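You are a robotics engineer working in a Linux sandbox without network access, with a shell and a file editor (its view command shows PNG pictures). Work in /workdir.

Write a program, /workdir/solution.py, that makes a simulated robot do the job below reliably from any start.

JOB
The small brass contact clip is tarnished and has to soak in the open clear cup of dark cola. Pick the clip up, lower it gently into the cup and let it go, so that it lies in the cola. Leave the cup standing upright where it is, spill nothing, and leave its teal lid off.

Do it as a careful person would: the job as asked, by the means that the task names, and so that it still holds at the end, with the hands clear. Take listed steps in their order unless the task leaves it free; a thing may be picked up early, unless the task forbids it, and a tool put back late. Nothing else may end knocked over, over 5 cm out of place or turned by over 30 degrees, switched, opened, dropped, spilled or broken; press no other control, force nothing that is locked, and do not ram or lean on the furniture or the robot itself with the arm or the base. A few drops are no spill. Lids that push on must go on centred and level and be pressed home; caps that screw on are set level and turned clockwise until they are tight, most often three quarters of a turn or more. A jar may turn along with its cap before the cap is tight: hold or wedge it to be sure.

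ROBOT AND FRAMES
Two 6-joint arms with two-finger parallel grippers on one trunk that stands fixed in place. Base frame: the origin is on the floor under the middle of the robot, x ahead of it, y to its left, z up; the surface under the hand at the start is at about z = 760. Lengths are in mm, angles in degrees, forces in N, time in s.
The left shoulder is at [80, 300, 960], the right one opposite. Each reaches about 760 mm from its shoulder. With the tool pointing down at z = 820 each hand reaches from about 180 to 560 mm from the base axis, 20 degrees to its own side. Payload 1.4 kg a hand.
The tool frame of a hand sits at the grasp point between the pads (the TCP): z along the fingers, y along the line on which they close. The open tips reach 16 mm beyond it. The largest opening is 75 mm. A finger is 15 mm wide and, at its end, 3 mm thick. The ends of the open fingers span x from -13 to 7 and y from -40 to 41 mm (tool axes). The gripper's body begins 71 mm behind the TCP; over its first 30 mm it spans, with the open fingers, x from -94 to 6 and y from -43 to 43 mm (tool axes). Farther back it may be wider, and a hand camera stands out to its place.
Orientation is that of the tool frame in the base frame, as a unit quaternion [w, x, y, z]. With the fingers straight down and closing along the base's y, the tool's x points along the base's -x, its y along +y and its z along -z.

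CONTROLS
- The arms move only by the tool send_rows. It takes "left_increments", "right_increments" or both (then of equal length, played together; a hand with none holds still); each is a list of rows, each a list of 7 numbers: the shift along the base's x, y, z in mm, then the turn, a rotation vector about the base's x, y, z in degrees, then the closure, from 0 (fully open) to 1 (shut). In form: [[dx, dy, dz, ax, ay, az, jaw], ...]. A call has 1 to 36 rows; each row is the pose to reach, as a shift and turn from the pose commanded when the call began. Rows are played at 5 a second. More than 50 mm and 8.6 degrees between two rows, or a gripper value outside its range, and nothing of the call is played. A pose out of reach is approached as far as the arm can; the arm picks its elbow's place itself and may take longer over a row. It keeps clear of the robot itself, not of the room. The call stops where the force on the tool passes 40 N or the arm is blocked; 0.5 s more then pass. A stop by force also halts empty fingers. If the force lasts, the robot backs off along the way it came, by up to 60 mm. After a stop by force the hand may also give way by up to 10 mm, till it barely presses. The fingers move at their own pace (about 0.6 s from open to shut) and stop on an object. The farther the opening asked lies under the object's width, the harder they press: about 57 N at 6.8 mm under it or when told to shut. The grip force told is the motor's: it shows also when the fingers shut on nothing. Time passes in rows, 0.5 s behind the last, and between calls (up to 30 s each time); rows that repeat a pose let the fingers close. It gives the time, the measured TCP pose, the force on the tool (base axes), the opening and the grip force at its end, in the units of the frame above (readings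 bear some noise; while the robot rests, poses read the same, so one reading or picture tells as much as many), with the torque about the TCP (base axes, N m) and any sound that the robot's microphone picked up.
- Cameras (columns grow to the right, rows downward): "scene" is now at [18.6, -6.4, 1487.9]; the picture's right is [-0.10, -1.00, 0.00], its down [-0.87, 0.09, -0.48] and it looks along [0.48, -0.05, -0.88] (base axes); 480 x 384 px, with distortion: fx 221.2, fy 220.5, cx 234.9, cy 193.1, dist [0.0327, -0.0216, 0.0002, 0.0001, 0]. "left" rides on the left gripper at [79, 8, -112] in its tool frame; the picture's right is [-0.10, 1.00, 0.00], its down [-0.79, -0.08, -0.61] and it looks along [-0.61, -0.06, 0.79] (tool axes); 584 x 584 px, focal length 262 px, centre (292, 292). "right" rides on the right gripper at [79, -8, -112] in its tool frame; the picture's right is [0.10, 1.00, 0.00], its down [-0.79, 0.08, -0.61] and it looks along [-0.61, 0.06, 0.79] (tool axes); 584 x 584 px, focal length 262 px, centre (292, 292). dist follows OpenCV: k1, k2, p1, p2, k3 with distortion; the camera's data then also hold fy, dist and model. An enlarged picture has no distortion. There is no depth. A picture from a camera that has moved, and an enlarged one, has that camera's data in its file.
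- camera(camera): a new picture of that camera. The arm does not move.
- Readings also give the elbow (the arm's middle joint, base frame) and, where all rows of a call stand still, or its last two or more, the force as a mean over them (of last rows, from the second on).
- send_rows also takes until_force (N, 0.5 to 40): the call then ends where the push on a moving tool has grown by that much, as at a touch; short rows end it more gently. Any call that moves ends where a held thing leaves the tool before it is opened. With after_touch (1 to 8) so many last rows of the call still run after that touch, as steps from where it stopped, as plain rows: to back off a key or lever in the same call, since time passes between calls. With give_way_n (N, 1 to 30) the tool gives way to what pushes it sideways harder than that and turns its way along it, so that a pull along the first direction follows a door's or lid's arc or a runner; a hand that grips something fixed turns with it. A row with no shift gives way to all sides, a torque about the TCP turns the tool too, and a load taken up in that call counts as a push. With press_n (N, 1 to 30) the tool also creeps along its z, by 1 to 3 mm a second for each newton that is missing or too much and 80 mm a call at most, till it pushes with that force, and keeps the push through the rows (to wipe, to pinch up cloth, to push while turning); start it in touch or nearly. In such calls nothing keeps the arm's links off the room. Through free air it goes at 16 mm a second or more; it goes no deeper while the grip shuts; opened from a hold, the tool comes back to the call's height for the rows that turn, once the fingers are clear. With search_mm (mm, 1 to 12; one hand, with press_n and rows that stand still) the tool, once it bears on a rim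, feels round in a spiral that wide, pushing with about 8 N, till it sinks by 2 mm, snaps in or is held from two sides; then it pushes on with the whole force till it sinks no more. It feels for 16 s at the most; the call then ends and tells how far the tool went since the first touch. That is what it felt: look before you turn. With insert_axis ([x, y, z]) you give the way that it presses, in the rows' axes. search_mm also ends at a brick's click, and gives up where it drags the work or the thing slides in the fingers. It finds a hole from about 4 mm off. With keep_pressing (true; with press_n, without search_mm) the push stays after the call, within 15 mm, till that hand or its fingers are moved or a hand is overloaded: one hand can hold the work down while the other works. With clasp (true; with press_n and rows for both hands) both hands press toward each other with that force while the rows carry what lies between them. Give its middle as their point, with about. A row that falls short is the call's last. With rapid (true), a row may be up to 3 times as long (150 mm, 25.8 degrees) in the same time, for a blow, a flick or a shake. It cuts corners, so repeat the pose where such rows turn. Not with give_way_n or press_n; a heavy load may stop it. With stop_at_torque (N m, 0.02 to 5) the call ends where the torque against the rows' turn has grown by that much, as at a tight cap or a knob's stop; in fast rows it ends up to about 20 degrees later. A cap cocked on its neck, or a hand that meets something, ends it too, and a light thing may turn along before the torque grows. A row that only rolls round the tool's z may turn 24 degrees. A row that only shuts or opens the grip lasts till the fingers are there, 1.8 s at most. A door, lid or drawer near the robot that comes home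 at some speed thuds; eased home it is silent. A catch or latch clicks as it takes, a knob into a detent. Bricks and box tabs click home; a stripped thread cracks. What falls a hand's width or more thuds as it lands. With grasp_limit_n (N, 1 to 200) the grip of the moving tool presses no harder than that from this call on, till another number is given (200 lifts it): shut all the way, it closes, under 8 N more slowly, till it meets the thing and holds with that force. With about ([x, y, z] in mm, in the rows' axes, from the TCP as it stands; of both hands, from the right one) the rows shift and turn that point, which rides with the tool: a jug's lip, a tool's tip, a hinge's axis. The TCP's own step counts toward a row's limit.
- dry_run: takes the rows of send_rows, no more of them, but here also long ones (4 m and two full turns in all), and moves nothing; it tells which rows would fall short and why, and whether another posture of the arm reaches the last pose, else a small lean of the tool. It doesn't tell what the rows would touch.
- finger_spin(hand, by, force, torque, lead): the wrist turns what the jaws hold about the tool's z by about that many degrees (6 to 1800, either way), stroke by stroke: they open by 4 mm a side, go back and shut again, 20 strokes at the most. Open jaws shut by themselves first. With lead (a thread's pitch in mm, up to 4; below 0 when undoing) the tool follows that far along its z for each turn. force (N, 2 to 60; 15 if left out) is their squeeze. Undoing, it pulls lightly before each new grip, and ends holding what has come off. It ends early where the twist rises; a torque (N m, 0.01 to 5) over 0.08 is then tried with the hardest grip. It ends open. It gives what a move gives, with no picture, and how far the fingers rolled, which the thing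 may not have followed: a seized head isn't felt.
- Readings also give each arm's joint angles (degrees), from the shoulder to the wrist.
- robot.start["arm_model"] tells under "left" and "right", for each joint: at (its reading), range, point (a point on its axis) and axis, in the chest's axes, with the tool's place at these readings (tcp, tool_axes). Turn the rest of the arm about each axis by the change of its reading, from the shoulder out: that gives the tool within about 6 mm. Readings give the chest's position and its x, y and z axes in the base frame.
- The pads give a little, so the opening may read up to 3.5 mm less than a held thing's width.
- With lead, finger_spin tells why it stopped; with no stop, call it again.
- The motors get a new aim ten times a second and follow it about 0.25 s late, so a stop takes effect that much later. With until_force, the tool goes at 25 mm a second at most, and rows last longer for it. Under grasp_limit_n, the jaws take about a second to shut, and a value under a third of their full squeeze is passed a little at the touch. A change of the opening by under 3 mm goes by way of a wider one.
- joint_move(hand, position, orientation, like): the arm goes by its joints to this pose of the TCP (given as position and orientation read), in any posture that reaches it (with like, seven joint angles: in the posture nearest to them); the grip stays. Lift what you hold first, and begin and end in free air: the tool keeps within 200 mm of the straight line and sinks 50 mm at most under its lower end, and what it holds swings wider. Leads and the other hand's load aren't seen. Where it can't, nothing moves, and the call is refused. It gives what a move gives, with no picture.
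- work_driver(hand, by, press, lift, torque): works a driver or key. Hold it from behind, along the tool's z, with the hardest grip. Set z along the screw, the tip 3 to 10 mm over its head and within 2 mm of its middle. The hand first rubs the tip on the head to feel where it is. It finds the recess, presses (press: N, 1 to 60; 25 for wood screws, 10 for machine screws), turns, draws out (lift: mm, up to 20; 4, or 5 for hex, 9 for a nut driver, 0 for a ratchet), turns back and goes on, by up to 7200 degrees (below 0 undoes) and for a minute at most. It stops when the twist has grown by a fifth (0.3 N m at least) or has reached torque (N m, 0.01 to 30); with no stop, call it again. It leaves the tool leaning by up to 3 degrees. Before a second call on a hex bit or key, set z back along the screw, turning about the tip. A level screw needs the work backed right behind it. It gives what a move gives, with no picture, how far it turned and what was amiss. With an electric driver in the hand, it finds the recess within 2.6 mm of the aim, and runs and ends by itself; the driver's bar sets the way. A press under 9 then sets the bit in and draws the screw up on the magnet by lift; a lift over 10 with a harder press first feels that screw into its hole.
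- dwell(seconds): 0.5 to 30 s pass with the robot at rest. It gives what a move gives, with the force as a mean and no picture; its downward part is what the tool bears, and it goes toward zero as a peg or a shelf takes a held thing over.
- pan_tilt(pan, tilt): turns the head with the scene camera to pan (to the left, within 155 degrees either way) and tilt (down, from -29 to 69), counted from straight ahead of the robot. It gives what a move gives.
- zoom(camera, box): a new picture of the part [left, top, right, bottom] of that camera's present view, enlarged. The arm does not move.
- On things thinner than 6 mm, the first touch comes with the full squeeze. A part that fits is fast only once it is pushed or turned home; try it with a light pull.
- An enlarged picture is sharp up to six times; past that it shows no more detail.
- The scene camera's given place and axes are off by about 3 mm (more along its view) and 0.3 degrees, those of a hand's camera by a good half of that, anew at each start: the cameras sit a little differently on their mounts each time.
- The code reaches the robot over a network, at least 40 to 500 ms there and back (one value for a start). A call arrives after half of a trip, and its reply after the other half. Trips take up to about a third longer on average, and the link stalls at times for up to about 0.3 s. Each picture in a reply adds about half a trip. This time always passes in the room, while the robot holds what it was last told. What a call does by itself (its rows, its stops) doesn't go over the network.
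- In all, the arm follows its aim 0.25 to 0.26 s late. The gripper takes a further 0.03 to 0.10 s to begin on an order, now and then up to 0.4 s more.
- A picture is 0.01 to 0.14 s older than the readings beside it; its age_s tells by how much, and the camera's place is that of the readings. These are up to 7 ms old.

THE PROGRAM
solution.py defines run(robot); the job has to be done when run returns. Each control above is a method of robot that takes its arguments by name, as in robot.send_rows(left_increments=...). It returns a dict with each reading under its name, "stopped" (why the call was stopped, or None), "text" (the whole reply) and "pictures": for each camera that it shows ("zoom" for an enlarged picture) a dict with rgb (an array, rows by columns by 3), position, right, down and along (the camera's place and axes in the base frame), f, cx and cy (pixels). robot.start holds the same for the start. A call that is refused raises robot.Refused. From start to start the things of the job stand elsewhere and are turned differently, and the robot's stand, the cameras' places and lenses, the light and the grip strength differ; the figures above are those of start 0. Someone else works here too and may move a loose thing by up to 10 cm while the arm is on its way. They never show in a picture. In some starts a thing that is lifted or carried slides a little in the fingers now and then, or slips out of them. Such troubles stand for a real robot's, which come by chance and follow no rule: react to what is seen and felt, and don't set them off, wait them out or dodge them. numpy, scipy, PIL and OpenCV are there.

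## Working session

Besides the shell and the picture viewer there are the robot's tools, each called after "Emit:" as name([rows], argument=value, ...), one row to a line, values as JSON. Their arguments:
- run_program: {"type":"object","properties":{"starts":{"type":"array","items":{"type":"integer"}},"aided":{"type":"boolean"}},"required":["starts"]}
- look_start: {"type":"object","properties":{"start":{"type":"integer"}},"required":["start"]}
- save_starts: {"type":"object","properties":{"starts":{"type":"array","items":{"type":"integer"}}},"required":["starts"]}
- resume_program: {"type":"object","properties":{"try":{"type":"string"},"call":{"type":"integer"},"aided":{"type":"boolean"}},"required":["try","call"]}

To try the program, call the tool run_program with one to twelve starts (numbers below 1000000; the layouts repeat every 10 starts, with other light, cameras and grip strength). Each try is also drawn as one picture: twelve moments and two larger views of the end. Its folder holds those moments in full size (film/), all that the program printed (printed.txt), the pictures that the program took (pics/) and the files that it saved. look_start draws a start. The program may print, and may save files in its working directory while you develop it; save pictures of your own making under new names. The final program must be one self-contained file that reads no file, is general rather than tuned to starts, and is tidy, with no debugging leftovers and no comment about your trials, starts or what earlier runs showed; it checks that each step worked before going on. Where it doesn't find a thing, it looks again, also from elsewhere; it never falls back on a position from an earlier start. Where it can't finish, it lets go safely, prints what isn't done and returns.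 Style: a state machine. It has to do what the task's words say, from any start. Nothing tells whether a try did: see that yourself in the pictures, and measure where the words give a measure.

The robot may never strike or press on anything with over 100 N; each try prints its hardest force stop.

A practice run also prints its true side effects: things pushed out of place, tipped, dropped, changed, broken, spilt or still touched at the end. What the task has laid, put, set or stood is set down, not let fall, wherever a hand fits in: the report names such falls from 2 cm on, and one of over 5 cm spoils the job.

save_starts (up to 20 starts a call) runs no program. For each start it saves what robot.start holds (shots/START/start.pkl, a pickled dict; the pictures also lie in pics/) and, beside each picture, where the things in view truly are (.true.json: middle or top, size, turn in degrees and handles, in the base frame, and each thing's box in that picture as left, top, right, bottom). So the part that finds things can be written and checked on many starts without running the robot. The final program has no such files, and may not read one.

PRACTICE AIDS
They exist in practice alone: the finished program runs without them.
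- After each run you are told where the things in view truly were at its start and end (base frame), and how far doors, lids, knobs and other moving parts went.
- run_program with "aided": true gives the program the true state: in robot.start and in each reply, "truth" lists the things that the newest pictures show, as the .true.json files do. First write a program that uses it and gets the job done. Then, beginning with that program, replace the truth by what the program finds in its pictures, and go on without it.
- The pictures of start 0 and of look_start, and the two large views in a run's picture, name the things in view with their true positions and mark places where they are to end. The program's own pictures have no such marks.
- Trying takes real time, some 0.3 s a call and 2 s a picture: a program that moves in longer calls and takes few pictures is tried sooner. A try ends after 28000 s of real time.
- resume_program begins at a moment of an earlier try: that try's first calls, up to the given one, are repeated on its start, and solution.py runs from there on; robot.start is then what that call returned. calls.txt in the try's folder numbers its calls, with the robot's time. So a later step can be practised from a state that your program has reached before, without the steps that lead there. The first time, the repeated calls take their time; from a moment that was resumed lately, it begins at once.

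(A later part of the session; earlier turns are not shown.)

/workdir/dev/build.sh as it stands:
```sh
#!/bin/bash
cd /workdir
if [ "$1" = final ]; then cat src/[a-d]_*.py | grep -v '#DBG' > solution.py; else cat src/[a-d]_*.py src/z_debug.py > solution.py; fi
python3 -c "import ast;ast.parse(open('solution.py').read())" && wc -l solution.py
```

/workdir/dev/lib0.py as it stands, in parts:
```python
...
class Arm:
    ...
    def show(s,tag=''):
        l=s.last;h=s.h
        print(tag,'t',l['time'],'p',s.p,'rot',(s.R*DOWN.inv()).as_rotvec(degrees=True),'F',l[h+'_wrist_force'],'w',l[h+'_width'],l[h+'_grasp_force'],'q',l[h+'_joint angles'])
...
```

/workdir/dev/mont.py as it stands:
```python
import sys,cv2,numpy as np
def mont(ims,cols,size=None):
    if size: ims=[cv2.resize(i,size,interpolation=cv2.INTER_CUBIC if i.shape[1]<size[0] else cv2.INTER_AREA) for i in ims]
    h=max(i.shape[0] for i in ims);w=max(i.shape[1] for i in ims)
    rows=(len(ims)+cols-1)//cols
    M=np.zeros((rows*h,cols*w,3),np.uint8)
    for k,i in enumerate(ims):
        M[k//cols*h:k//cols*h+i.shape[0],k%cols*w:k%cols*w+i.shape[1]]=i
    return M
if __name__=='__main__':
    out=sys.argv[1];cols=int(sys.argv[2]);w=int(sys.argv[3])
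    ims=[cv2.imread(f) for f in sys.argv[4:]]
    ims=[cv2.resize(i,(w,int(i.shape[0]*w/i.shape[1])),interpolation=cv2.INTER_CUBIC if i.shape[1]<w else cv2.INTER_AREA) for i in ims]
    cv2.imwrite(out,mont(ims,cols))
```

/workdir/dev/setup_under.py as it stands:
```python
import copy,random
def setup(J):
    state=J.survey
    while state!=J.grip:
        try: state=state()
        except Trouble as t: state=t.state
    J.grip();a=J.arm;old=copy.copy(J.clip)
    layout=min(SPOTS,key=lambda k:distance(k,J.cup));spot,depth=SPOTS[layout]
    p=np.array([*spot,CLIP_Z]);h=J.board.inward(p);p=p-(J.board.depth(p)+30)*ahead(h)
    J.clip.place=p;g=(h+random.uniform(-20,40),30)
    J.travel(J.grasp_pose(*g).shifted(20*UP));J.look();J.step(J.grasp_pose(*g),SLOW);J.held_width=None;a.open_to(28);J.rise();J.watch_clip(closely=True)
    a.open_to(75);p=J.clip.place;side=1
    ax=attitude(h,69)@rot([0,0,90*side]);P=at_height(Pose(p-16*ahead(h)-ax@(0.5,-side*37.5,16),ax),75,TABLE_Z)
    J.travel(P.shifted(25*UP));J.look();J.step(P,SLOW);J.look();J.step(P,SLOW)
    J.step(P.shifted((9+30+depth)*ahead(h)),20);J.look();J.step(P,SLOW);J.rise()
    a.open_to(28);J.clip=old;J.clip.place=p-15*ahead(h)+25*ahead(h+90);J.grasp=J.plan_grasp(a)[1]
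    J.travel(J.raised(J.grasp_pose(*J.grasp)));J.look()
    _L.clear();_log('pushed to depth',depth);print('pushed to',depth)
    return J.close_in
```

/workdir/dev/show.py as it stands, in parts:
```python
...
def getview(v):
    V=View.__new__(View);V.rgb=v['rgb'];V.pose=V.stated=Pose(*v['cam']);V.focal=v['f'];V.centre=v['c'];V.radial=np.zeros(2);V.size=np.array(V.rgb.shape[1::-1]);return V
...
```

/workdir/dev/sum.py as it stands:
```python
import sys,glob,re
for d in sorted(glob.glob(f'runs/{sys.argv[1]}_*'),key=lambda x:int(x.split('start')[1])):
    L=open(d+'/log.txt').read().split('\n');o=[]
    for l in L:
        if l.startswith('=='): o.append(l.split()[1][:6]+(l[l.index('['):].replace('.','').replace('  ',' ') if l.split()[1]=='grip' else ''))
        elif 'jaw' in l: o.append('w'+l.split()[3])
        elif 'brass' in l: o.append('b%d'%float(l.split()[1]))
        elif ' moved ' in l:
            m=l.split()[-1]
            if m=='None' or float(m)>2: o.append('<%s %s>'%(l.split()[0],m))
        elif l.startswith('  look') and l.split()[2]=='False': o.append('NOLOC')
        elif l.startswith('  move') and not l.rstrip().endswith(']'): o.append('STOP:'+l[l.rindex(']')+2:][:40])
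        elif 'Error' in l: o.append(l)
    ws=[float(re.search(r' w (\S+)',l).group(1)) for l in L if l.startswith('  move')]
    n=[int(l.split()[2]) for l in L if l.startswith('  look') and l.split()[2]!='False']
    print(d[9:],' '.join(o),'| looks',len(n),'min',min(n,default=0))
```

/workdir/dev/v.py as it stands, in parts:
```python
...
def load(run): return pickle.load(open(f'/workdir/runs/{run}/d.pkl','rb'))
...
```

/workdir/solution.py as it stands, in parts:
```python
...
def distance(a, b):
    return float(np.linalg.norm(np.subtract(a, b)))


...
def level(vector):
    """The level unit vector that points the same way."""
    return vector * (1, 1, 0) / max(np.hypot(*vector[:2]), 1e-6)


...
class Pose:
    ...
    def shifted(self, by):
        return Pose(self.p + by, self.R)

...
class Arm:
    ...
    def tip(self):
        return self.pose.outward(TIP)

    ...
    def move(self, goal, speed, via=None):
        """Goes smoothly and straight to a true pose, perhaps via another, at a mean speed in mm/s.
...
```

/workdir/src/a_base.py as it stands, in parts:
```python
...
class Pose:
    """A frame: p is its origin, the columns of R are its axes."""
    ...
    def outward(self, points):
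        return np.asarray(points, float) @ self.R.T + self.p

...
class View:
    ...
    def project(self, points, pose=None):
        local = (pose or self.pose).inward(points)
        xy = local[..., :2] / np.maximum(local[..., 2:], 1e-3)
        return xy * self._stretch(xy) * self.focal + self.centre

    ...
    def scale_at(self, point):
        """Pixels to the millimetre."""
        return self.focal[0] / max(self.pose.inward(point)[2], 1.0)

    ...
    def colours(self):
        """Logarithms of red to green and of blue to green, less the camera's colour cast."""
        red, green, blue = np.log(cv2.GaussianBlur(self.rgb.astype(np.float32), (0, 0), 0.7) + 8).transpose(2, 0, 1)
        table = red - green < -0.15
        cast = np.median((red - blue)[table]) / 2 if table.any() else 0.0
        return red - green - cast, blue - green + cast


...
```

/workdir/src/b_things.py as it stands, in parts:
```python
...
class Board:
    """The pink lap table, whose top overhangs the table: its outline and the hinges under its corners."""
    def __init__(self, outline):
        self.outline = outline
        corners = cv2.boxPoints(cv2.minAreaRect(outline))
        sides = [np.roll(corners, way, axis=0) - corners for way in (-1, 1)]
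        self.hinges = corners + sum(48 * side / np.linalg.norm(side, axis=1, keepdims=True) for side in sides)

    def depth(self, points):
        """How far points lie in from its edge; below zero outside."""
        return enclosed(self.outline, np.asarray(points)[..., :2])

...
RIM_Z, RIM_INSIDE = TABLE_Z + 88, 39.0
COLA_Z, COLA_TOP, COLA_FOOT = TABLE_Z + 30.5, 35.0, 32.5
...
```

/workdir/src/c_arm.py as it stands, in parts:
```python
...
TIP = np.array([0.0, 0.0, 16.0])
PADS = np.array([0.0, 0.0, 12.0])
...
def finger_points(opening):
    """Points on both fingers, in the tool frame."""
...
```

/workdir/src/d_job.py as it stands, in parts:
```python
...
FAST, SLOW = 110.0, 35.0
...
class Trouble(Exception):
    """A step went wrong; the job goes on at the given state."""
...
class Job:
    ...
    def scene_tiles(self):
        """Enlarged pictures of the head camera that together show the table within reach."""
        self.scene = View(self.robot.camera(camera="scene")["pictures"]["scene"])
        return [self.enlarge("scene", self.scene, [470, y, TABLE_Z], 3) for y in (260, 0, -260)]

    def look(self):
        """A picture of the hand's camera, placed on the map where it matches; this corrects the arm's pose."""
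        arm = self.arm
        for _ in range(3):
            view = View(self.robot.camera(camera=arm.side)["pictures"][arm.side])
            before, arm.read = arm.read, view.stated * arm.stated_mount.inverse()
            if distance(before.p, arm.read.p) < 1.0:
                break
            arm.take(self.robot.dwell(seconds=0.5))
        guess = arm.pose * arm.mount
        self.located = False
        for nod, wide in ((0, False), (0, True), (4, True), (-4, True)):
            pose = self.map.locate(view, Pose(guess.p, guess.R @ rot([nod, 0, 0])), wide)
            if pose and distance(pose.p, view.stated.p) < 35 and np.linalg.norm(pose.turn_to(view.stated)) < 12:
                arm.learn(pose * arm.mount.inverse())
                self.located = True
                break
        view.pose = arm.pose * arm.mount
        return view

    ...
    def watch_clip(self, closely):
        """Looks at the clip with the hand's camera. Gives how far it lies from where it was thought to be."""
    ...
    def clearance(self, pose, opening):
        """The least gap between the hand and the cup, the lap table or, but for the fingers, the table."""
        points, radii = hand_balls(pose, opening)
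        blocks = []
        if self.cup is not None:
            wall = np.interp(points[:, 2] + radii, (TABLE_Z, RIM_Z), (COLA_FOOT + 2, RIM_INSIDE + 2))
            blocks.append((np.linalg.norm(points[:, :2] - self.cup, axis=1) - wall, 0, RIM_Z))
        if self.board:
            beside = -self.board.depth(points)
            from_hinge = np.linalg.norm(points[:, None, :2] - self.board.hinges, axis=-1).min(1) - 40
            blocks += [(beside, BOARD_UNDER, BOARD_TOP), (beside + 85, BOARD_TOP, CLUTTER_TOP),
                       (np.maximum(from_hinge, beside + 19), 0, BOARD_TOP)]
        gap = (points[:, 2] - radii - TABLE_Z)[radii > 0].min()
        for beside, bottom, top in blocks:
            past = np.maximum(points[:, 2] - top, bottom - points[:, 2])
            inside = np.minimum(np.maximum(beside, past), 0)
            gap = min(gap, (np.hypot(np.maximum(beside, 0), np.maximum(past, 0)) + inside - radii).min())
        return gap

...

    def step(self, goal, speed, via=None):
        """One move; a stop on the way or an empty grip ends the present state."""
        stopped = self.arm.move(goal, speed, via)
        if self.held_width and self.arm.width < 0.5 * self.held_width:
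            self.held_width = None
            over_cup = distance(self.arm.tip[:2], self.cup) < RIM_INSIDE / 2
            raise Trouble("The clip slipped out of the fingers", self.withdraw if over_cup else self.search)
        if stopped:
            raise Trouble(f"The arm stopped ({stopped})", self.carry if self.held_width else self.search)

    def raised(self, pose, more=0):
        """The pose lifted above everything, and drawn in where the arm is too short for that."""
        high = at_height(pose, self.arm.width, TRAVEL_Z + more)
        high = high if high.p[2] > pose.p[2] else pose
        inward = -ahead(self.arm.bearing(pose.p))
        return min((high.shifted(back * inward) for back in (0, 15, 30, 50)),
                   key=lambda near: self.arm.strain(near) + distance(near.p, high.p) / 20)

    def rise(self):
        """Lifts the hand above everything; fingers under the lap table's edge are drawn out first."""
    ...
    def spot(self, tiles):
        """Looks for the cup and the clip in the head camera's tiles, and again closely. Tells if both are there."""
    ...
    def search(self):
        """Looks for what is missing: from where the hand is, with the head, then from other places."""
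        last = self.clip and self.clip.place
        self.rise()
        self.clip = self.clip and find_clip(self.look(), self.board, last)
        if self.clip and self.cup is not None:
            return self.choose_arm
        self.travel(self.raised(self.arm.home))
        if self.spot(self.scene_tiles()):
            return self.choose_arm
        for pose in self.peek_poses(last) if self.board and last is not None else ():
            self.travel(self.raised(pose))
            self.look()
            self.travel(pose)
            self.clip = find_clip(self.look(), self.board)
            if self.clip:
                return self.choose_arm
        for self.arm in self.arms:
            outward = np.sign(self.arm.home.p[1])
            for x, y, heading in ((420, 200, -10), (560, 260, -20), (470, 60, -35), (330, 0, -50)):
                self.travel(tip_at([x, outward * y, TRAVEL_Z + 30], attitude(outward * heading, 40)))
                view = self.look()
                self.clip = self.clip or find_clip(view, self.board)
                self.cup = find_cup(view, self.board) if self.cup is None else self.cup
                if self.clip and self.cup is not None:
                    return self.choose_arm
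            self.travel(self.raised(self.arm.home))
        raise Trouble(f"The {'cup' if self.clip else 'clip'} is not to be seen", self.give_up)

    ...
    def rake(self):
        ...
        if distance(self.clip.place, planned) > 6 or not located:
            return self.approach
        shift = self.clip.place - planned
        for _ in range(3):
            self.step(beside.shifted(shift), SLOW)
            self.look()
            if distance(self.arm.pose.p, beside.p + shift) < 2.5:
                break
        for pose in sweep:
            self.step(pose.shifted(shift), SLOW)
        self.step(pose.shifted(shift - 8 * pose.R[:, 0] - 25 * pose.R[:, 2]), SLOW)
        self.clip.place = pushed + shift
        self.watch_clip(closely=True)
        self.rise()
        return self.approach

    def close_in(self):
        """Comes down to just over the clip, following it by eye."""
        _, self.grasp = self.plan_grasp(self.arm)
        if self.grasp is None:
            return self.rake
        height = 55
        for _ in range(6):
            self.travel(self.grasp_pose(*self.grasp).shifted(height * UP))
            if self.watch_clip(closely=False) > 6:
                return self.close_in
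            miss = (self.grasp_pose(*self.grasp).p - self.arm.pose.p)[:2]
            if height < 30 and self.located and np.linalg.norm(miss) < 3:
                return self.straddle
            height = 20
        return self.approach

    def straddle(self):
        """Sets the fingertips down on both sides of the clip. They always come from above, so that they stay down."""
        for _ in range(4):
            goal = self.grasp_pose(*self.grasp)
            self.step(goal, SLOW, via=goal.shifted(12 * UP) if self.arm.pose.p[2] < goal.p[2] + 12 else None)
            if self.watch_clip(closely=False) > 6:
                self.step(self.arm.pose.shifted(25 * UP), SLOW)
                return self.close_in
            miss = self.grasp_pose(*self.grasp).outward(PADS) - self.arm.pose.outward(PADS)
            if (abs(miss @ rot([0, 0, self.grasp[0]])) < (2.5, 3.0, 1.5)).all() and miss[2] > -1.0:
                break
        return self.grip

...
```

```bash
cd /workdir && python3 dev/sum.py 016; sed -n '/dropped/,$p' runs/016_start210/log.txt | grep -v '^  look' | cut -c1-112 | sed -n '8,75p'
```

```text
start210 survey choose approa close_ <clip 59.1> close_ rake w74.5 <clip 2.1> NOLOC NOLOC NOLOC <clip 18.0> approa close_ <clip 2.9> stradd grip[-14 40] w11.1 b60 w20.1 w0.2 carry withdr check choose approa close_ <clip 3.2> stradd <clip 2.9> <clip 3.2> grip[-74 20] w11.3 b116 carry lower releas w16.0 b0 withdr check | looks 29 min 32
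start211 survey choose approa close_ stradd grip[-12 20] w13.3 b156 w19.7 w0.6 carry withdr check choose approa close_ <clip 2.9> stradd grip[-110  35] w11.0 b114 carry lower releas w15.0 b0 withdr check | looks 16 min 55
start212 survey choose approa close_ stradd grip[18 10] w11.4 b173 w20.5 w0.2 carry withdr check | looks 5 min 43
start213 survey choose approa close_ stradd grip[22 20] w11.0 b129 w20.2 w0.8 carry withdr check | looks 5 min 61
start214 survey choose approa close_ <clip 76.9> close_ stradd grip[26 20] w10.7 b135 w20.4 w0.1 carry search choose approa close_ stradd grip[26 20] w11.0 b143 carry lower releas w15.7 b0 withdr check | looks 21 min 33
start215 survey choose approa close_ stradd grip[38 20] w11.1 b166 w20.2 w0.0 carry withdr check choose approa close_ stradd grip[30 20] w11.0 b156 carry lower releas w15.9 b0 withdr check | looks 18 min 45
== check [-14.  40.]
    spot cup [403.5 126.1] clip (array([496. , 226.2]), 12)
== choose_arm [-14.  40.]
== approach [-14.  40.]
  move t 112.2 tip [497.  226.4 884.2] err [ 0.9 -1.5 -0.4] 0.3 w 27.9 F [-2.   0.8  0.6] 
    clip [496.3 226. ] 16 fit 0.8 moved 0.3
== close_in [12. 15.]
  move t 117.7 tip [496.6 224.7 817.3] err [0.1 0.6 1.1] 0.6 w 27.9 F [-3.9  0.5 -0.1] 
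    clip [495.  223.1] 192 fit 0.6 moved 3.2
  move t 119.5 tip [495.4 221.8 782.3] err [-0.2 -1.7  0.9] 0.4 w 27.9 F [0.2 0.9 2.3] 
    clip [495.5 221.4] 184 fit 0.7 moved 1.8
== straddle [-74.  20.]
  move t 121.4 tip [495.8 220.1 762.3] err [0.3 1.3 2.5] 0.4 w 27.9 F [0.3 1.2 2.9] 
    clip [495.3 221. ] 196 fit 0.6 moved 0.5
  move t 123.9 tip [495.6 219.6 762.3] err [-0.8 -1.2  1.8] 0.5 w 27.9 F [0.8 0.1 4.2] 
    clip [495.6 221.5] 192 fit 0.6 moved 0.7
  move t 126.3 tip [496.  220.2 762.3] err [ 2.4 -1.4  2.2] 1.1 w 27.9 F [-2.3  0.   4.9] 
    clip [494.9 224.3] 12 fit 0.4 moved 2.9
  move t 128.8 tip [495.3 223.  762.3] err [-0.9  0.5  1.9] 0.4 w 28.2 F [-0.9  0.   4.9] 
    clip [495.6 221.2] 192 fit 0.5 moved 3.2
== grip [-74.  20.]
  jaw 0.0 -> 11.3 G 18.9 
  move t 133.8 tip [494.4 223.4 784.1] err [-0.8  0.8 -8.1] 0.2 w 11.3 F [ 0.9 -0.4 -2.6] 
    brass 116.8
== carry [-74.  20.]
  move t 136.3 tip [493.3 224.7 884.7] err [-0.3 -0.7 -1.2] 0.2 w 11.3 F [ 0.   0.  -1.6] 
  move t 139.9 tip [407.8 124.8 883. ] err [ 0.5 -1.1  3.2] 0.5 w 11.3 F [ 4.6 -2.5  0.2] 
    cup [404.8 125.9] q 75.3 moved 1.3
== lower [-74.  20.]
  move t 142.0 tip [409.1 124.6 860. ] err [-0.6  0.6 -3.2] 0.8 w 11.3 F [-1.5  0.2  1.3] 
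    cup [404.9 126. ] q 82.9 moved 0.2
  move t 144.1 tip [409.2 124.7 834. ] err [ 0.6 -0.7  0.2] 0.4 w 11.3 F [-1.  -0.4  1.7] 
    cup [404.5 126. ] q 73.2 moved 0.4
  move t 146.0 tip [408.8 124.7 814. ] err [ 1.2 -0.4  0.7] 0.5 w 11.3 F [0.  0.4 1.4] 
  move t 147.4 tip [408.8 124.7 814. ] err [-0.5 -0.1 -1.9] 0.3 w 11.3 F [0.5 0.3 1. ] 
  move t 149.0 tip [408.8 124.7 804. ] err [ 1.4 -0.5  1.6] 0.2 w 11.3 F [0.6 0.  1.5] 
== release [-74.  20.]
  jaw 15.8 -> 16.0 G 0.0 
    brass 0.0
== withdraw [-74.  20.]
  move t 152.5 tip [408.8 124.7 823. ] err [ 1.5 -1.1  1.6] 0.6 w 16.0 F [ 0.4  0.  -2.8] 
  move t 154.5 tip [408.8 124.7 883. ] err [0.4 0.9 0.4] 0.2 w 16.0 F [ 1.   1.2 -2.5] 
  move t 157.1 tip [397.4 297.2 882.6] err [-1.1  0.2 -1.8] 0.3 w 16.0 F [-3.8 -0.3 -0.3] 
== check [-74.  20.]
    spot cup [403.4 126.9] clip None
```

```bash
cd /workdir && sed -n '1,/dropped/p' runs/016_start210/log.txt | cut -c1-112
```

```text
mount left [-0.1  1.3 -0.6] 98.8
mount right [-0.9 -0.7  2.6] 97.5
== survey None
    spot cup [403.5 126.3] clip (array([609.1, 223.4]), 276)
== choose_arm None
== approach None
  move t 10.0 tip [595.6 225.6 884.8] err [ 0.1  0.3 -1.2] 0.4 w 27.8 F [-8.   2.2 -2.3] 
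  look 0 81 shift [6.3 7.4 2.6] [-0.2 -0.1 -0.6] tip [601.6 233.2 886.2]
    clip [607.5 222.7] 92 fit 0.3 moved 1.8
== close_in [ 6. 20.]
  move t 12.3 tip [608.8 222.7 817.3] err [ 0.6 -0.6  0.4] 0.5 w 27.8 F [0.6 0.9 1.8] 
  look 1 73 shift [6.7 8.2 1.7] [-0.2 -0.2 -0.7] tip [609.  223.3 816.7]
    clip [653.6 185.8] 84 fit 0.4 moved 59.1
== close_in [ 2. 20.]
== rake None
    rakeplan (7, array([707.7, 269.5]), -32) depth 7.2
  move t 15.3 tip [594.2 225.4 884.9] err [ 0.7 -1.4 -1.9] 0.4 w 27.8 F [ 1.4  0.2 -2.1] 
  jaw 75.0 -> 74.5 G 0.0 
  move t 23.9 tip [634.4 173.4 919.7] err [-0.9  2.  -1.6] 0.7 w 74.5 F [-3.1  0.4  1.3] 
  look 2 41 shift [7.4 6.1 1.6] [ 1.1 -0.1 -0.4] tip [633.4 173.7 917. ]
  move t 26.5 tip [634.4 173.4 822. ] err [ 0.5 -0.1  0.3] 0.4 w 74.5 F [-2.9  0.5  2.8] 
  look 3 33 shift [6.7 7.3 0.9] [ 0.7  0.  -0.4] tip [633.8 175.4 821.2]
    clip [655.3 184.7] 240 fit 0.9 moved 2.1
  move t 29.2 tip [634.4 173.4 800. ] err [ 0.4 -1.4  0.1] 0.3 w 74.5 F [-2.   0.8  2.5] 
  look 4 36 shift [ 6.8 10.9  0.3] [ 0.9 -0.  -0.7] tip [634.9 175.4 799.4]
    clip [654.4 185. ] 148 fit 0.9 moved 1.0
  move t 35.0 tip [661.4 152.5 797. ] err [0.2 0.4 3.6] 0.8 w 74.5 F [-2.2  1.2  2.6] 
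  look 5 False shift [ 6.8 10.9  0.3] [ 0.9 -0.  -0.7] tip [661.  153.2 800. ]
  move t 37.0 tip [661.4 152.5 797. ] err [1.4 0.2 2.2] 0.5 w 74.6 F [-2.4  1.5  2.7] 
  look 6 False shift [ 6.8 10.9  0.3] [ 0.9 -0.  -0.7] tip [662.9 152.6 799.3]
  move t 42.3 tip [661.4 152.5 797. ] err [ 1.4 -0.1  2.3] 0.5 w 74.5 F [-0.9  0.7  1.8] 
  look 7 False shift [ 6.8 10.9  0.3] [ 0.9 -0.  -0.7] tip [662.8 152.3 799.2]
  move t 48.3 tip [678.7 174.2 797. ] err [-1.5 -5.9  1.9] 1.3 w 74.5 F [-5.9  0.9  4.1] 
  move t 50.1 tip [691.3 190.8 797. ] err [ -3.4 -13.6   1.7] 2.3 w 74.7 F [-6.  -1.8  5.3] 
  move t 52.0 tip [703.9 208.  797. ] err [ -6.1 -28.6   1.9] 5.1 w 74.6 F [-8.5 -4.2  4.7] 
  move t 54.6 tip [716.8 226.7 797. ] err [12.2 38.2  2.1] 7.2 w 74.7 F [-5.9 -0.9  4.5] 
  move t 56.4 tip [729.5 248.4 797. ] err [ 1.  14.7  2.1] 2.3 w 74.7 F [-6.   2.4  5.1] 
  move t 58.3 tip [705.  246.5 805.9] err [-0.8 -3.4 -6. ] 1.0 w 74.7 F [ 3.8  0.8 -2.6] 
  look 8 69 shift [ 7.4 11.3 -0. ] [ 0.6  0.6 -0.3] tip [704.1 243.9 799.1]
    clip [704.4 286.3] 76 fit 0.3 moved 18.0
  move t 63.1 tip [704.1 243.9 919.7] err [-4.2 -2.1 -9.6] 1.4 w 74.5 F [-0.1  0.1 -3.4] 
== approach None
  move t 68.9 tip [691.9 285.9 886.8] err [ 1.3 -0.5  1. ] 0.3 w 28.3 F [-7.7 -0.3 -0.5] 
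  look 9 59 shift [6.5 5.8 1.7] [-0.2  0.  -0.3] tip [691.7 280.5 889.3]
    clip [704.2 286.4] 76 fit 0.3 moved 0.2
== close_in [-14.  40.]
  move t 71.3 tip [706.7 285.8 819.3] err [-0.1 -0.1  2.5] 0.3 w 28.3 F [-4.5 -1.3  0.7] 
  look 10 82 shift [6.9 6.4 0.7] [-0.   0.1 -0.5] tip [706.3 286.6 820.6]
    clip [707.  285.6] 256 fit 0.5 moved 2.9
  move t 73.0 tip [709.5 285.  784.3] err [ 0.8 -0.7 -0.7] 0.3 w 28.3 F [ 2.  -0.2  1.7] 
  look 11 53 shift [6.9 9.5 0.5] [-0.   0.2 -0.7] tip [709.5 287.5 783. ]
    clip [707.1 285.5] 256 fit 0.7 moved 0.1
== straddle [-14.  40.]
  move t 74.8 tip [709.6 284.9 764.3] err [0.1 1.5 1.3] 0.3 w 28.3 F [1.3 0.7 3.6] 
  look 12 36 shift [6.7 9.9 1. ] [-0.1  0.2 -0.7] tip [709.1 287.3 765.7]
    clip [707.2 286. ] 256 fit 1.2 moved 0.5
  move t 77.2 tip [709.7 285.4 764.3] err [ 2.9 -1.3  2. ] 1.0 w 28.3 F [-0.4  0.6  1.7] 
  look 13 34 shift [7.  9.7 0.6] [ 0.2  0.4 -0.5] tip [712.  283.7 765.6]
    clip [707.1 285.4] 256 fit 0.3 moved 0.6
  move t 79.7 tip [709.6 284.8 764.3] err [0.1 0.3 1.3] 0.3 w 28.3 F [-2.8 -0.1  3.1] 
  look 14 32 shift [6.9 8.8 0.8] [ 0.2  0.3 -0.5] tip [708.9 284.5 765.5]
    clip [707.1 285.5] 256 fit 0.3 moved 0.1
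  move t 82.3 tip [709.6 284.9 764.3] err [ 1.8 -1.   1.4] 0.6 w 28.3 F [-5.6 -0.8  3.9] 
  look 15 34 shift [7.1 8.  0.9] [ 0.2  0.3 -0.5] tip [710.6 283.3 765.6]
    clip [707.1 285.5] 256 fit 0.4 moved 0.0
== grip [-14.  40.]
  jaw 0.0 -> 11.1 G 22.6 
  move t 87.9 tip [712.7 283.1 786. ] err [-3.1 -0.1 -7.9] 1.0 w 11.1 F [ 1.3  0.2 -2.4] 
  look 16 47 shift [ 6.7  8.4 -0.6] [ 0.   0.3 -0.6] tip [708.5 284.  776.5]
    brass 60.6
  move t 90.3 tip [693.5 284.3 886.8] err [ 0.4  0.3 -0.3] 0.1 w 11.1 F [-0.5 -0.2 -2.5] 
  move t 92.4 tip [579.6 220.7 884.9] err [-0.1  0.3  3.6] 0.4 w 11.1 F [ 5.6 -0.5  0.2] 
  jaw 20.0 -> 20.1 G 0.0 
  jaw 0.0 -> 0.2 G 9.5 
dropped 0.4
```

```bash
cd /workdir && python3 dev/show.py 110 4 016_start210:3,4,7,8; python3 - <<'EOF'
import pickle,numpy as np,cv2
exec(open('src/a_base.py').read());exec(open('src/b_things.py').read());exec(open('src/c_arm.py').read())
np.set_printoptions(precision=1,suppress=True)
D=pickle.load(open('runs/016_start210/views.pkl','rb'));B=Board(D['board']);print(B.hinges)
T=Pose(*D['views'][7]['tool']);f=T.outward(finger_points(75));low=f[f[:,2]<786];k=B.depth(low).argmax();print(low[k],B.depth(low)[k],np.linalg.norm(low[k,:2]-B.hinges,axis=1))
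EOF
```

```text
[[ 460.5  -63.1]
 [ 910.2 -494.1]
 [1155.8 -237.8]
 [ 706.1  193.1]]
[648.5 156.1 764.3] 24.7063966932767 [288.7 700.9 642.3  68.5]
```

View /workdir/dev/m1.png

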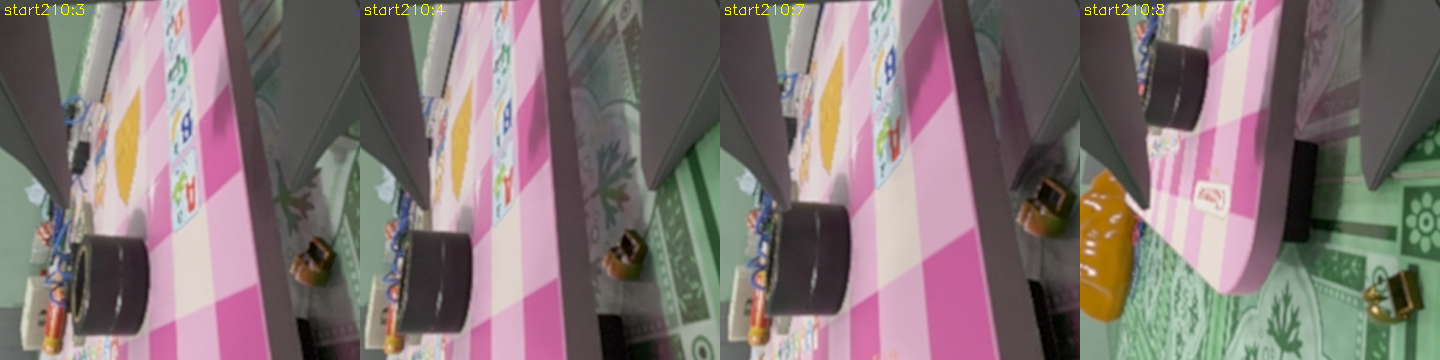

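```bash
cd /workdir && cat > dev/slide.py <<'EOF'
import sys,glob
exec(open('dev/show.py').read().split("if __name__")[0])
np.set_printoptions(precision=1,suppress=True)
for r in sys.argv[1:]:
  for d in sorted(glob.glob(f'runs/{r}_*')):
    D=pickle.load(open(d+'/views.pkl','rb'));o=[]
    for v in D['views']:
        T=Pose(*v['tool'])
        if 3<v['w']<14.5 and (T.outward(TIP)[2]>855 or T.outward(TIP)[2]<790):
            V=getview(v);p=T.outward(PADS);s=V.scale_at(p);red,blue=V.colours()
            px=np.argwhere((red-blue>.3)&(blue<-.25)&(red>-.17))[:,::-1]-V.project(p);px=px[np.linalg.norm(px,axis=1)<16*s]/s
            o.append('%.0f..%.0f'%tuple(np.percentile(px[:,1],[3,97])) if len(px) else '-')
    print(d[14:],*o,end=' | ')
EOF
python3 dev/slide.py 010 014 015 016; python3 - <<'EOF'
from PIL import Image
import glob
f=sorted(glob.glob('runs/016_start213/film/*'));print(f[-4:])
p=sorted(glob.glob('runs/016_start213/pics/*.png'));print(p[-3:])
EOF
```

```text
100 | 101 -9..3 -9..4 -10..3 | 102 -8..7 -8..7 -8..8 | 104 -9..2 -9..1 -9..1 | 105 -9..3 -8..2 -9..2 | 106 -8..5 -8..4 -8..13 | 107 | 108 | 109 -7..3 -7..3 -8..3 | 110 -10..5 -10..5 -10..3 -10..-4 -10..2 | 114 -9..3 -9..2 -11..-0 -10..-0 -10..-3 | 115 -10..1 -10..1 | 117 -11..3 -11..3 -4..8 -3..8 -3..8 | 200 -8..4 -8..2 -8..3 | 201 -8..4 -7..5 | 202 3..7 -10..6 -9..6 | 203 -10..6 -10..5 -10..4 | 204 -8..3 -9..1 -9..1 | 205 -9..2 -8..2 -9..2 | 206 -14..-1 -13..6 -14..11 | 207 -11..3 -11..3 -11..3 | 208 -11..13 -12..4 -11..4 | 209 -7..3 -7..3 -7..3 | 210 -12..-7 -8..4 -9..4 -8..5 | 211 -8..4 -10..4 -10..4 -10..4 | 212 -10..5 | 213 -9..6 | 214 -7..4 -9..3 -9..3 -9..2 | 215 -9..2 -9..2 -9..2 -9..2 | ['runs/016_start213/film/08_35s.png', 'runs/016_start213/film/09_39s.png', 'runs/016_start213/film/10_39s.png',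 'runs/016_start213/film/11_40s.png']
['runs/016_start213/pics/036_zoom.png', 'runs/016_start213/pics/037_zoom.png', 'runs/016_start213/pics/038_zoom.png']
```

```bash
cd /workdir && python3 - <<'EOF'
def sub(s,a,b):
    assert s.count(a)==1,a
    return s.replace(a,b)
s=open('src/b_things.py').read()
s=sub(s,'''for side in sides)

''','''for side in sides)
        self.hinge_inset = 15.0

''')
open('src/b_things.py','w').write(s)
s=open('src/d_job.py').read()
s=sub(s,"beside + 19)","beside + self.board.hinge_inset)")
a=s.index("    def step(self");b=s.index("    def raised(self")
s=s[:a]+'''    def step(self, goal, speed, via=None):
        """One move; an empty grip, a stop or an end far from the goal ends the present state."""
        arm = self.arm
        stopped = arm.move(goal, speed, via)
        if self.held_width and arm.width < 0.5 * self.held_width:
            self.held_width = None
            in_cup = arm.tip[2] < RIM_Z and distance(arm.tip[:2], self.cup) < RIM_INSIDE
            raise Trouble("The clip slipped out of the fingers", self.withdraw if in_cup else self.search)
        if stopped or distance(arm.pose.p, goal.p) > (18 if speed == SLOW else 30):
            raise Trouble(f"The arm stopped ({stopped or 'held back'})", self.carry if self.held_width else self.search)

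'''+s[b:]
a=s.index("        for pose in sweep:");b=s.index("    def close_in(self")
s=s[:a]+'''        for pose in sweep:
            self.step(pose.shifted(shift), SLOW)
            if (pose.p + shift - self.arm.pose.p) @ pose.R[:, 0] > 8:
                print("The raking finger is held back; it will keep farther from the hinge.")
                self.board.hinge_inset -= 4
                break
        pose = self.arm.pose
        self.step(pose.shifted(-10 * pose.R[:, 0] - 25 * level(pose.R[:, 2])), SLOW)
        self.clip.place = pushed + shift
        self.watch_clip(closely=True)
        self.rise()
        return self.approach

'''+s[b:]
s=sub(s,'''        for _ in range(4):
            goal = self.grasp_pose''','''        for _ in range(3):
            goal = self.grasp_pose''')
s=sub(s,"< (2.5, 3.0, 1.5)).all() and miss[2] > -1.0:","< (2.5, 3.5, 1.8)).all():")
s=sub(s,'''        if self.spot(self.scene_tiles()):
            raise Trouble("The clip lies''','''        if self.spot(self.scene_tiles()) and distance(self.clip.place[:2], self.cup) > COLA_FOOT:
            raise Trouble("The clip lies''')
open('src/d_job.py','w').write(s)
EOF
dev/build.sh && cat dev/setup_under.py >> solution.py && echo 'SPOTS={(398,121):((648,182),7),(359,62):((545,90),14),(450,174):((700,240),8),(418,142):((650,205),0)}' >> solution.py
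```

```text
1230 solution.py
```

Emit:
run_program(starts=[210,217,214,115])

```text
start 210: the program ran to its end; ended at 252 s after 219 calls; force stops 0; side effects: none; picture: runs/017_start210/film.png
truly, at the start (base frame, mm): brass contact clip middle [599.0, 216.0, 765.0], turned 88.0 degrees; drinking cup middle [398.0, 121.0, 804.0], turned -64.0 degrees; triple socket middle [595.0, -177.0, 808.0], turned -17.0 degrees; socket lead middle [672.0, -286.0, 811.0]; cup lid middle [262.0, -78.0, 767.0], turned -45.0 degrees; socket lead middle [689.0, -255.0, 814.0]; switch module middle [705.0, -336.0, 811.0], turned -14.0 degrees; switch plate middle [730.0, -343.0, 803.0], turned -14.0 degrees; socket module middle [728.0, -198.0, 805.0], turned -40.0 degrees; twin socket module middle [743.0, -346.0, 812.0], turned -14.0 degrees; insulating tape roll middle [722.0, 77.0, 821.0], turned -5.0 degrees; wire offcut middle [782.0, -250.0, 798.0]; insulating tape roll middle [722.0, 77.0, 804.0], turned -45.0 degrees; lap table middle [778.0, -141.0, 778.0], turned -45.0 degrees; nipper pliers middle [828.0, -249.0, 809.0], turned -33.0 degrees; silver-side wire tail middle [769.0, -70.0, 823.0]
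truly, at the end (base frame, mm): drinking cup middle [398.0, 121.0, 804.0], turned -64.0 degrees; triple socket middle [595.0, -179.0, 808.0], turned -17.0 degrees; socket lead middle [672.0, -287.0, 811.0]; cup lid middle [262.0, -78.0, 767.0], turned -45.0 degrees; socket lead middle [690.0, -256.0, 814.0]; switch module middle [705.0, -338.0, 811.0], turned -14.0 degrees; jumper wire middle [718.0, -367.0, 824.0]; jumper wire middle [729.0, -352.0, 825.0]; switch plate middle [730.0, -344.0, 803.0], turned -14.0 degrees; socket module middle [728.0, -200.0, 805.0], turned -40.0 degrees; twin socket module middle [743.0, -347.0, 812.0], turned -14.0 degrees; wire offcut middle [782.0, -251.0, 798.0]; insulating tape roll middle [722.0, 75.0, 821.0], turned -5.0 degrees; insulating tape roll middle [721.0, 75.0, 804.0], turned -45.0 degrees; lap table middle [778.0, -143.0, 778.0], turned -45.0 degrees; nipper pliers middle [828.0, -250.0, 809.0], turned -33.0 degrees
truly, parts that move: folding leg turns from 0 (shut) to 100 (open) degrees: 0.3 at the start, 0.3 to 0.3 on the way, 0.3 at the end
The raking finger is held back; it will keep farther from the hinge.
pushed to 7
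Done: the clip was let go in the cola and the cup stands where it stood.

start 217: the program crashed; ended at 118 s after 98 calls; force stops 0; side effects: none; picture: runs/017_start217/film.png
truly, at the start (base frame, mm): drinking cup middle [359.0, 62.0, 804.0], turned 24.0 degrees; triple socket middle [595.0, -177.0, 808.0], turned -17.0 degrees; cup lid middle [262.0, -78.0, 767.0], turned -45.0 degrees; socket lead middle [672.0, -286.0, 811.0]; socket lead middle [689.0, -255.0, 814.0]; switch module middle [705.0, -336.0, 811.0], turned -14.0 degrees; switch plate middle [730.0, -343.0, 803.0], turned -14.0 degrees; socket module middle [728.0, -198.0, 805.0], turned -40.0 degrees; twin socket module middle [743.0, -346.0, 812.0], turned -14.0 degrees; wire offcut middle [782.0, -250.0, 798.0]; insulating tape roll middle [722.0, 77.0, 821.0], turned -5.0 degrees; insulating tape roll middle [722.0, 77.0, 804.0], turned -45.0 degrees; lap table middle [778.0, -141.0, 778.0], turned -45.0 degrees; nipper pliers middle [828.0, -249.0, 809.0], turned -33.0 degrees; silver-side wire tail middle [769.0, -70.0, 823.0]
truly, at the end (base frame, mm): brass contact clip middle [648.0, 244.0, 765.0], turned 179.0 degrees; drinking cup middle [359.0, 62.0, 804.0], turned 24.0 degrees; insulating tape roll middle [722.0, 77.0, 804.0], turned -45.0 degrees; insulating tape roll middle [722.0, 77.0, 821.0], turned -5.0 degrees; triple socket middle [595.0, -177.0, 808.0], turned -17.0 degrees; cup lid middle [262.0, -78.0, 767.0], turned -45.0 degrees; socket lead middle [672.0, -286.0, 811.0]; socket lead middle [689.0, -255.0, 814.0]; water bottle middle [831.0, 491.0, 866.0], turned -45.0 degrees; switch module middle [705.0, -336.0, 811.0], turned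 -14.0 degrees; sponge middle [948.0, 382.0, 776.0]; link wire middle [787.0, -52.0, 820.0]; wired module middle [805.0, -50.0, 808.0], turned -12.0 degrees; switch plate middle [730.0, -343.0, 803.0], turned -14.0 degrees; lid middle [831.0, 491.0, 970.0], turned -45.0 degrees; socket module middle [728.0, -198.0, 805.0], turned -40.0 degrees
truly, parts that move: silver terminal screw turns from 0 (shut) to 720 (open) degrees: -0 at the start, -0 to -0 on the way, -0 at the end; brass terminal screw turns from 0 (shut) to 720 (open) degrees: -0 at the start, -0 to -0 on the way, -0 at the end; folding leg turns from 0 (shut) to 100 (open) degrees: 0 at the start, 0 to 0 on the way, 0 at the end
Traceback (most recent call last):
  File "solution.py", line 1225, in run
    job = Job(robot); job.run(setup(job))
                              ~~~~~^^^^^
  File "solution.py", line 1237, in setup
    J.grip();a=J.arm;old=copy.copy(J.clip)
    ~~~~~~^^
  File "solution.py", line 1200, in g
    r = f(self, *a, **k)
  File "solution.py", line 1106, in grip
    raise Trouble("The fingers have no good hold of the clip", self.approach)
<run_path>.Trouble: The fingers have no good hold of the clip

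start 214: the program ran to its end; ended at 219 s after 190 calls; force stops 0; side effects: none; picture: runs/017_start214/film.png
truly, at the start (base frame, mm): brass contact clip middle [660.0, 284.0, 765.0], turned -74.0 degrees; drinking cup middle [450.0, 174.0, 804.0], turned -2.0 degrees; cup lid middle [332.0, -7.0, 767.0], turned -45.0 degrees; triple socket middle [665.0, -106.0, 808.0], turned -17.0 degrees; socket lead middle [743.0, -215.0, 811.0]; switch module middle [776.0, -266.0, 811.0], turned -14.0 degrees; socket lead middle [760.0, -184.0, 814.0]; jumper wire middle [788.0, -295.0, 824.0]; jumper wire middle [799.0, -280.0, 825.0]; switch plate middle [800.0, -272.0, 803.0], turned -14.0 degrees; long screw middle [782.0, -151.0, 798.0], turned -51.0 degrees; twin socket module middle [813.0, -275.0, 812.0], turned -14.0 degrees; insulating tape roll middle [793.0, 147.0, 821.0], turned -5.0 degrees; insulating tape roll middle [792.0, 148.0, 804.0], turned -45.0 degrees; socket module middle [798.0, -127.0, 805.0], turned -40.0 degrees
truly, at the end (base frame, mm): drinking cup middle [450.0, 174.0, 804.0], turned -2.0 degrees; cup lid middle [332.0, -7.0, 767.0], turned -45.0 degrees; triple socket middle [665.0, -106.0, 808.0], turned -17.0 degrees; socket lead middle [743.0, -215.0, 811.0]; switch module middle [776.0, -266.0, 811.0], turned -14.0 degrees; socket lead middle [760.0, -184.0, 814.0]; jumper wire middle [788.0, -295.0, 824.0]; jumper wire middle [799.0, -280.0, 825.0]; switch plate middle [800.0, -272.0, 803.0], turned -14.0 degrees; twin socket module middle [813.0, -275.0, 812.0], turned -14.0 degrees; insulating tape roll middle [793.0, 147.0, 821.0], turned -5.0 degrees; insulating tape roll middle [792.0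, 148.0, 804.0], turned -45.0 degrees; socket module middle [798.0, -127.0, 805.0], turned -40.0 degrees
truly, parts that move: folding leg turns from 0 (shut) to 100 (open) degrees: 0 at the start, 0 to 0 on the way, 0 at the end
pushed to 8
Done: the clip was let go in the cola and the cup stands where it stood.

start 115: the program ran to its end; ended at 149 s after 115 calls; force stops 0; side effects: none; picture: runs/017_start115/film.png
truly, at the start (base frame, mm): brass contact clip middle [606.0, 270.0, 765.0], turned -53.0 degrees; drinking cup middle [418.0, 142.0, 804.0], turned -103.0 degrees; triple socket middle [595.0, -177.0, 808.0], turned -17.0 degrees; cup lid middle [262.0, -78.0, 767.0], turned -45.0 degrees; socket lead middle [672.0, -286.0, 811.0]; socket lead middle [689.0, -255.0, 814.0]; switch module middle [705.0, -336.0, 811.0], turned -14.0 degrees; switch plate middle [730.0, -343.0, 803.0], turned -14.0 degrees; twin socket module middle [743.0, -346.0, 812.0], turned -14.0 degrees; socket module middle [728.0, -198.0, 805.0], turned -40.0 degrees; insulating tape roll middle [722.0, 77.0, 821.0], turned -5.0 degrees; insulating tape roll middle [722.0, 77.0, 804.0], turned -45.0 degrees; wire offcut middle [782.0, -250.0, 798.0]; lap table middle [778.0, -141.0, 778.0], turned -45.0 degrees; nipper pliers middle [828.0, -249.0, 809.0], turned -33.0 degrees; silver-side wire tail middle [769.0, -70.0, 823.0]
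truly, at the end (base frame, mm): drinking cup middle [418.0, 142.0, 804.0], turned -103.0 degrees; triple socket middle [595.0, -177.0, 808.0], turned -17.0 degrees; cup lid middle [262.0, -78.0, 767.0], turned -45.0 degrees; socket lead middle [672.0, -286.0, 811.0]; socket lead middle [689.0, -255.0, 814.0]; switch module middle [705.0, -336.0, 811.0], turned -14.0 degrees; jumper wire middle [717.0, -366.0, 824.0]; jumper wire middle [729.0, -350.0, 825.0]; switch plate middle [730.0, -343.0, 803.0], turned -14.0 degrees; socket module middle [728.0, -198.0, 805.0], turned -40.0 degrees; twin socket module middle [743.0, -346.0, 812.0], turned -14.0 degrees; insulating tape roll middle [722.0, 77.0, 821.0], turned -5.0 degrees; wire offcut middle [782.0, -250.0, 798.0]; insulating tape roll middle [722.0, 77.0, 804.0], turned -45.0 degrees; lap table middle [778.0, -141.0, 778.0], turned -45.0 degrees; nipper pliers middle [828.0, -249.0, 809.0], turned -33.0 degrees
truly, parts that move: folding leg turns from 0 (shut) to 100 (open) degrees: 0 at the start, 0 to 0 on the way, 0 at the end
pushed to 0
Done: the clip was let go in the cola and the cup stands where it stood.
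```

```bash
cd /workdir && python3 dev/sum.py 017; grep -h rakeplan runs/017_start*/log.txt; sed -n '1,/Traceback/p' runs/017_start217/log.txt | tail -32 | cut -c1-112
```

```text
start115 close_ <clip 47.4> close_ rake w74.9 NOLOC <clip 7.2> approa close_ stradd grip[-8 30] w13.5 b160 carry lower releas w17.6 b0 withdr check | looks 18 min 25
start210 close_ <clip 58.6> close_ rake w74.6 <clip 6.8> approa rake w74.6 NOLOC <clip 7.6> approa close_ stradd grip[-8 35] w13.8 b153 carry lower releas w18.7 b0 withdr check | looks 23 min 24
start214 close_ <clip 56.2> close_ rake w74.4 NOLOC NOLOC <clip 13.8> approa <clip 8.8> close_ stradd NOLOC NOLOC NOLOC grip[ 0 45] w11.3 b85 carry lower releas w16.1 b0 withdr check | looks 16 min 30
start217 survey choose approa close_ search choose approa rake w74.6 NOLOC NOLOC <clip 28.2> approa close_ stradd grip[-0 25] w6.1 w28.0 | looks 16 min 30
    rakeplan (5, array([675.5, 257.4]), -33) depth -4.7
    rakeplan (3, array([658.9, 198.4]), 2) depth 8.0
    rakeplan (6, array([687.1, 266.6]), -32) depth 2.3
    rakeplan (7, array([735.8, 328.6]), -38) depth 3.6
    rakeplan (8, array([667. , 256.1]), -35) depth 8.7
  move t 77.5 tip [684.6 216.9 797. ] err [-0.6  0.2  0.1] 0.3 w 74.7 F [-4.   0.9  3.4] 
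  move t 79.8 tip [692.1 239.2 797. ] err [ 0.8 -2.9  1.2] 0.3 w 74.7 F [-4.9  0.5  2.4] 
  move t 81.7 tip [666.8 229.4 798.2] err [2.4 1.3 2. ] 0.5 w 74.6 F [ 2.6 -0.4 -2.1] 
  look 11 86 shift [  5.3  -2.9 -20.5] [ 4.6  2.5 -1.3] tip [665.2 229.6 801. ]
    clip [642.4 246.1] 180 fit 0.5 moved 28.2
  move t 88.8 tip [665.2 229.6 919.9] err [-3.8 -0.1 -4.6] 0.5 w 74.9 F [ 1.  -0.1 -2.7] 
== approach None
  move t 94.8 tip [629.1 247.5 885.3] err [-0.8  1.5 -3.3] 0.8 w 28.1 F [-13.7   1.3  -4.2] 
  look 12 61 shift [-10.   -4.7 -10.3] [-3.1  3.8 -0.2] tip [614.2 248.9 895.4]
    clip [642.8 246. ] 180 fit 0.6 moved 0.4
== close_in [ 0. 25.]
  move t 99.3 tip [644.5 246.  817.8] err [1.7 0.1 0.9] 0.3 w 28.1 F [-10.4  -0.3  -0.3] 
  look 13 75 shift [ -9.2  -6.7 -10.3] [-3.1  4.  -0.9] tip [646.6 244.4 818.9]
    clip [643.4 245.9] 184 fit 1.1 moved 0.7
  move t 101.3 tip [645.1 245.9 782.8] err [ -2.3  -1.1 -11.6] 1.1 w 28.1 F [10.1 -0.8 -0.3] 
  look 14 63 shift [ -7.6  -6.8 -10. ] [-3.   4.2 -0.9] tip [644.1 244.9 771.5]
    clip [644.6 246.4] 280 fit 1.0 moved 1.3
== straddle [-0. 25.]
  move t 103.9 tip [646.3 246.4 762.8] err [0.7 1.3 5.9] 0.8 w 28.1 F [5.2 0.  0.5] 
  look 15 65 shift [-6.7 -7.1 -9.4] [-2.9  4.2 -0.9] tip [647.5 247.6 769. ]
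    clip [642.9 245.7] 184 fit 0.6 moved 1.8
  move t 106.8 tip [644.6 245.7 762.8] err [-0.5 -2.6  4.2] 0.6 w 28.1 F [-9.   0.9  0.4] 
  look 16 54 shift [-5.7 -4.7 -8.7] [-3.1  4.  -1.1] tip [644.5 245.6 767.4]
    clip [643.1 245.7] 188 fit 0.7 moved 0.2
  move t 109.8 tip [644.7 245.7 762.8] err [4.8 0.7 4.8] 0.9 w 28.1 F [1.3 1.  1.8] 
  look 17 61 shift [-6.3 -4.5 -8.8] [-3.   4.1 -1.1] tip [648.4 246.9 767.4]
    clip [642.9 245.7] 184 fit 0.7 moved 0.1
== grip [-0. 25.]
  jaw 0.0 -> 6.1 G 18.7 
  jaw 28.0 -> 28.0 G 0.2 
  move t 117.5 tip [649.2 247.6 791.9] err [-2.6 -0.3 -3.8] 0.6 w 28.0 F [ 0.8  0.9 -1.2] 
Traceback (most recent call last):
```

```bash
cd /workdir && head -2 runs/017_start217/log.txt; python3 dev/show.py 45 4 017_start217:14,15,16,17 016_start210:12,15 015_start207:3 015_start201:5
```

```text
mount left [-0.7 -0.7 -2.7] 100.0
mount right [ 1.1  0.8 -0.9] 96.2
```

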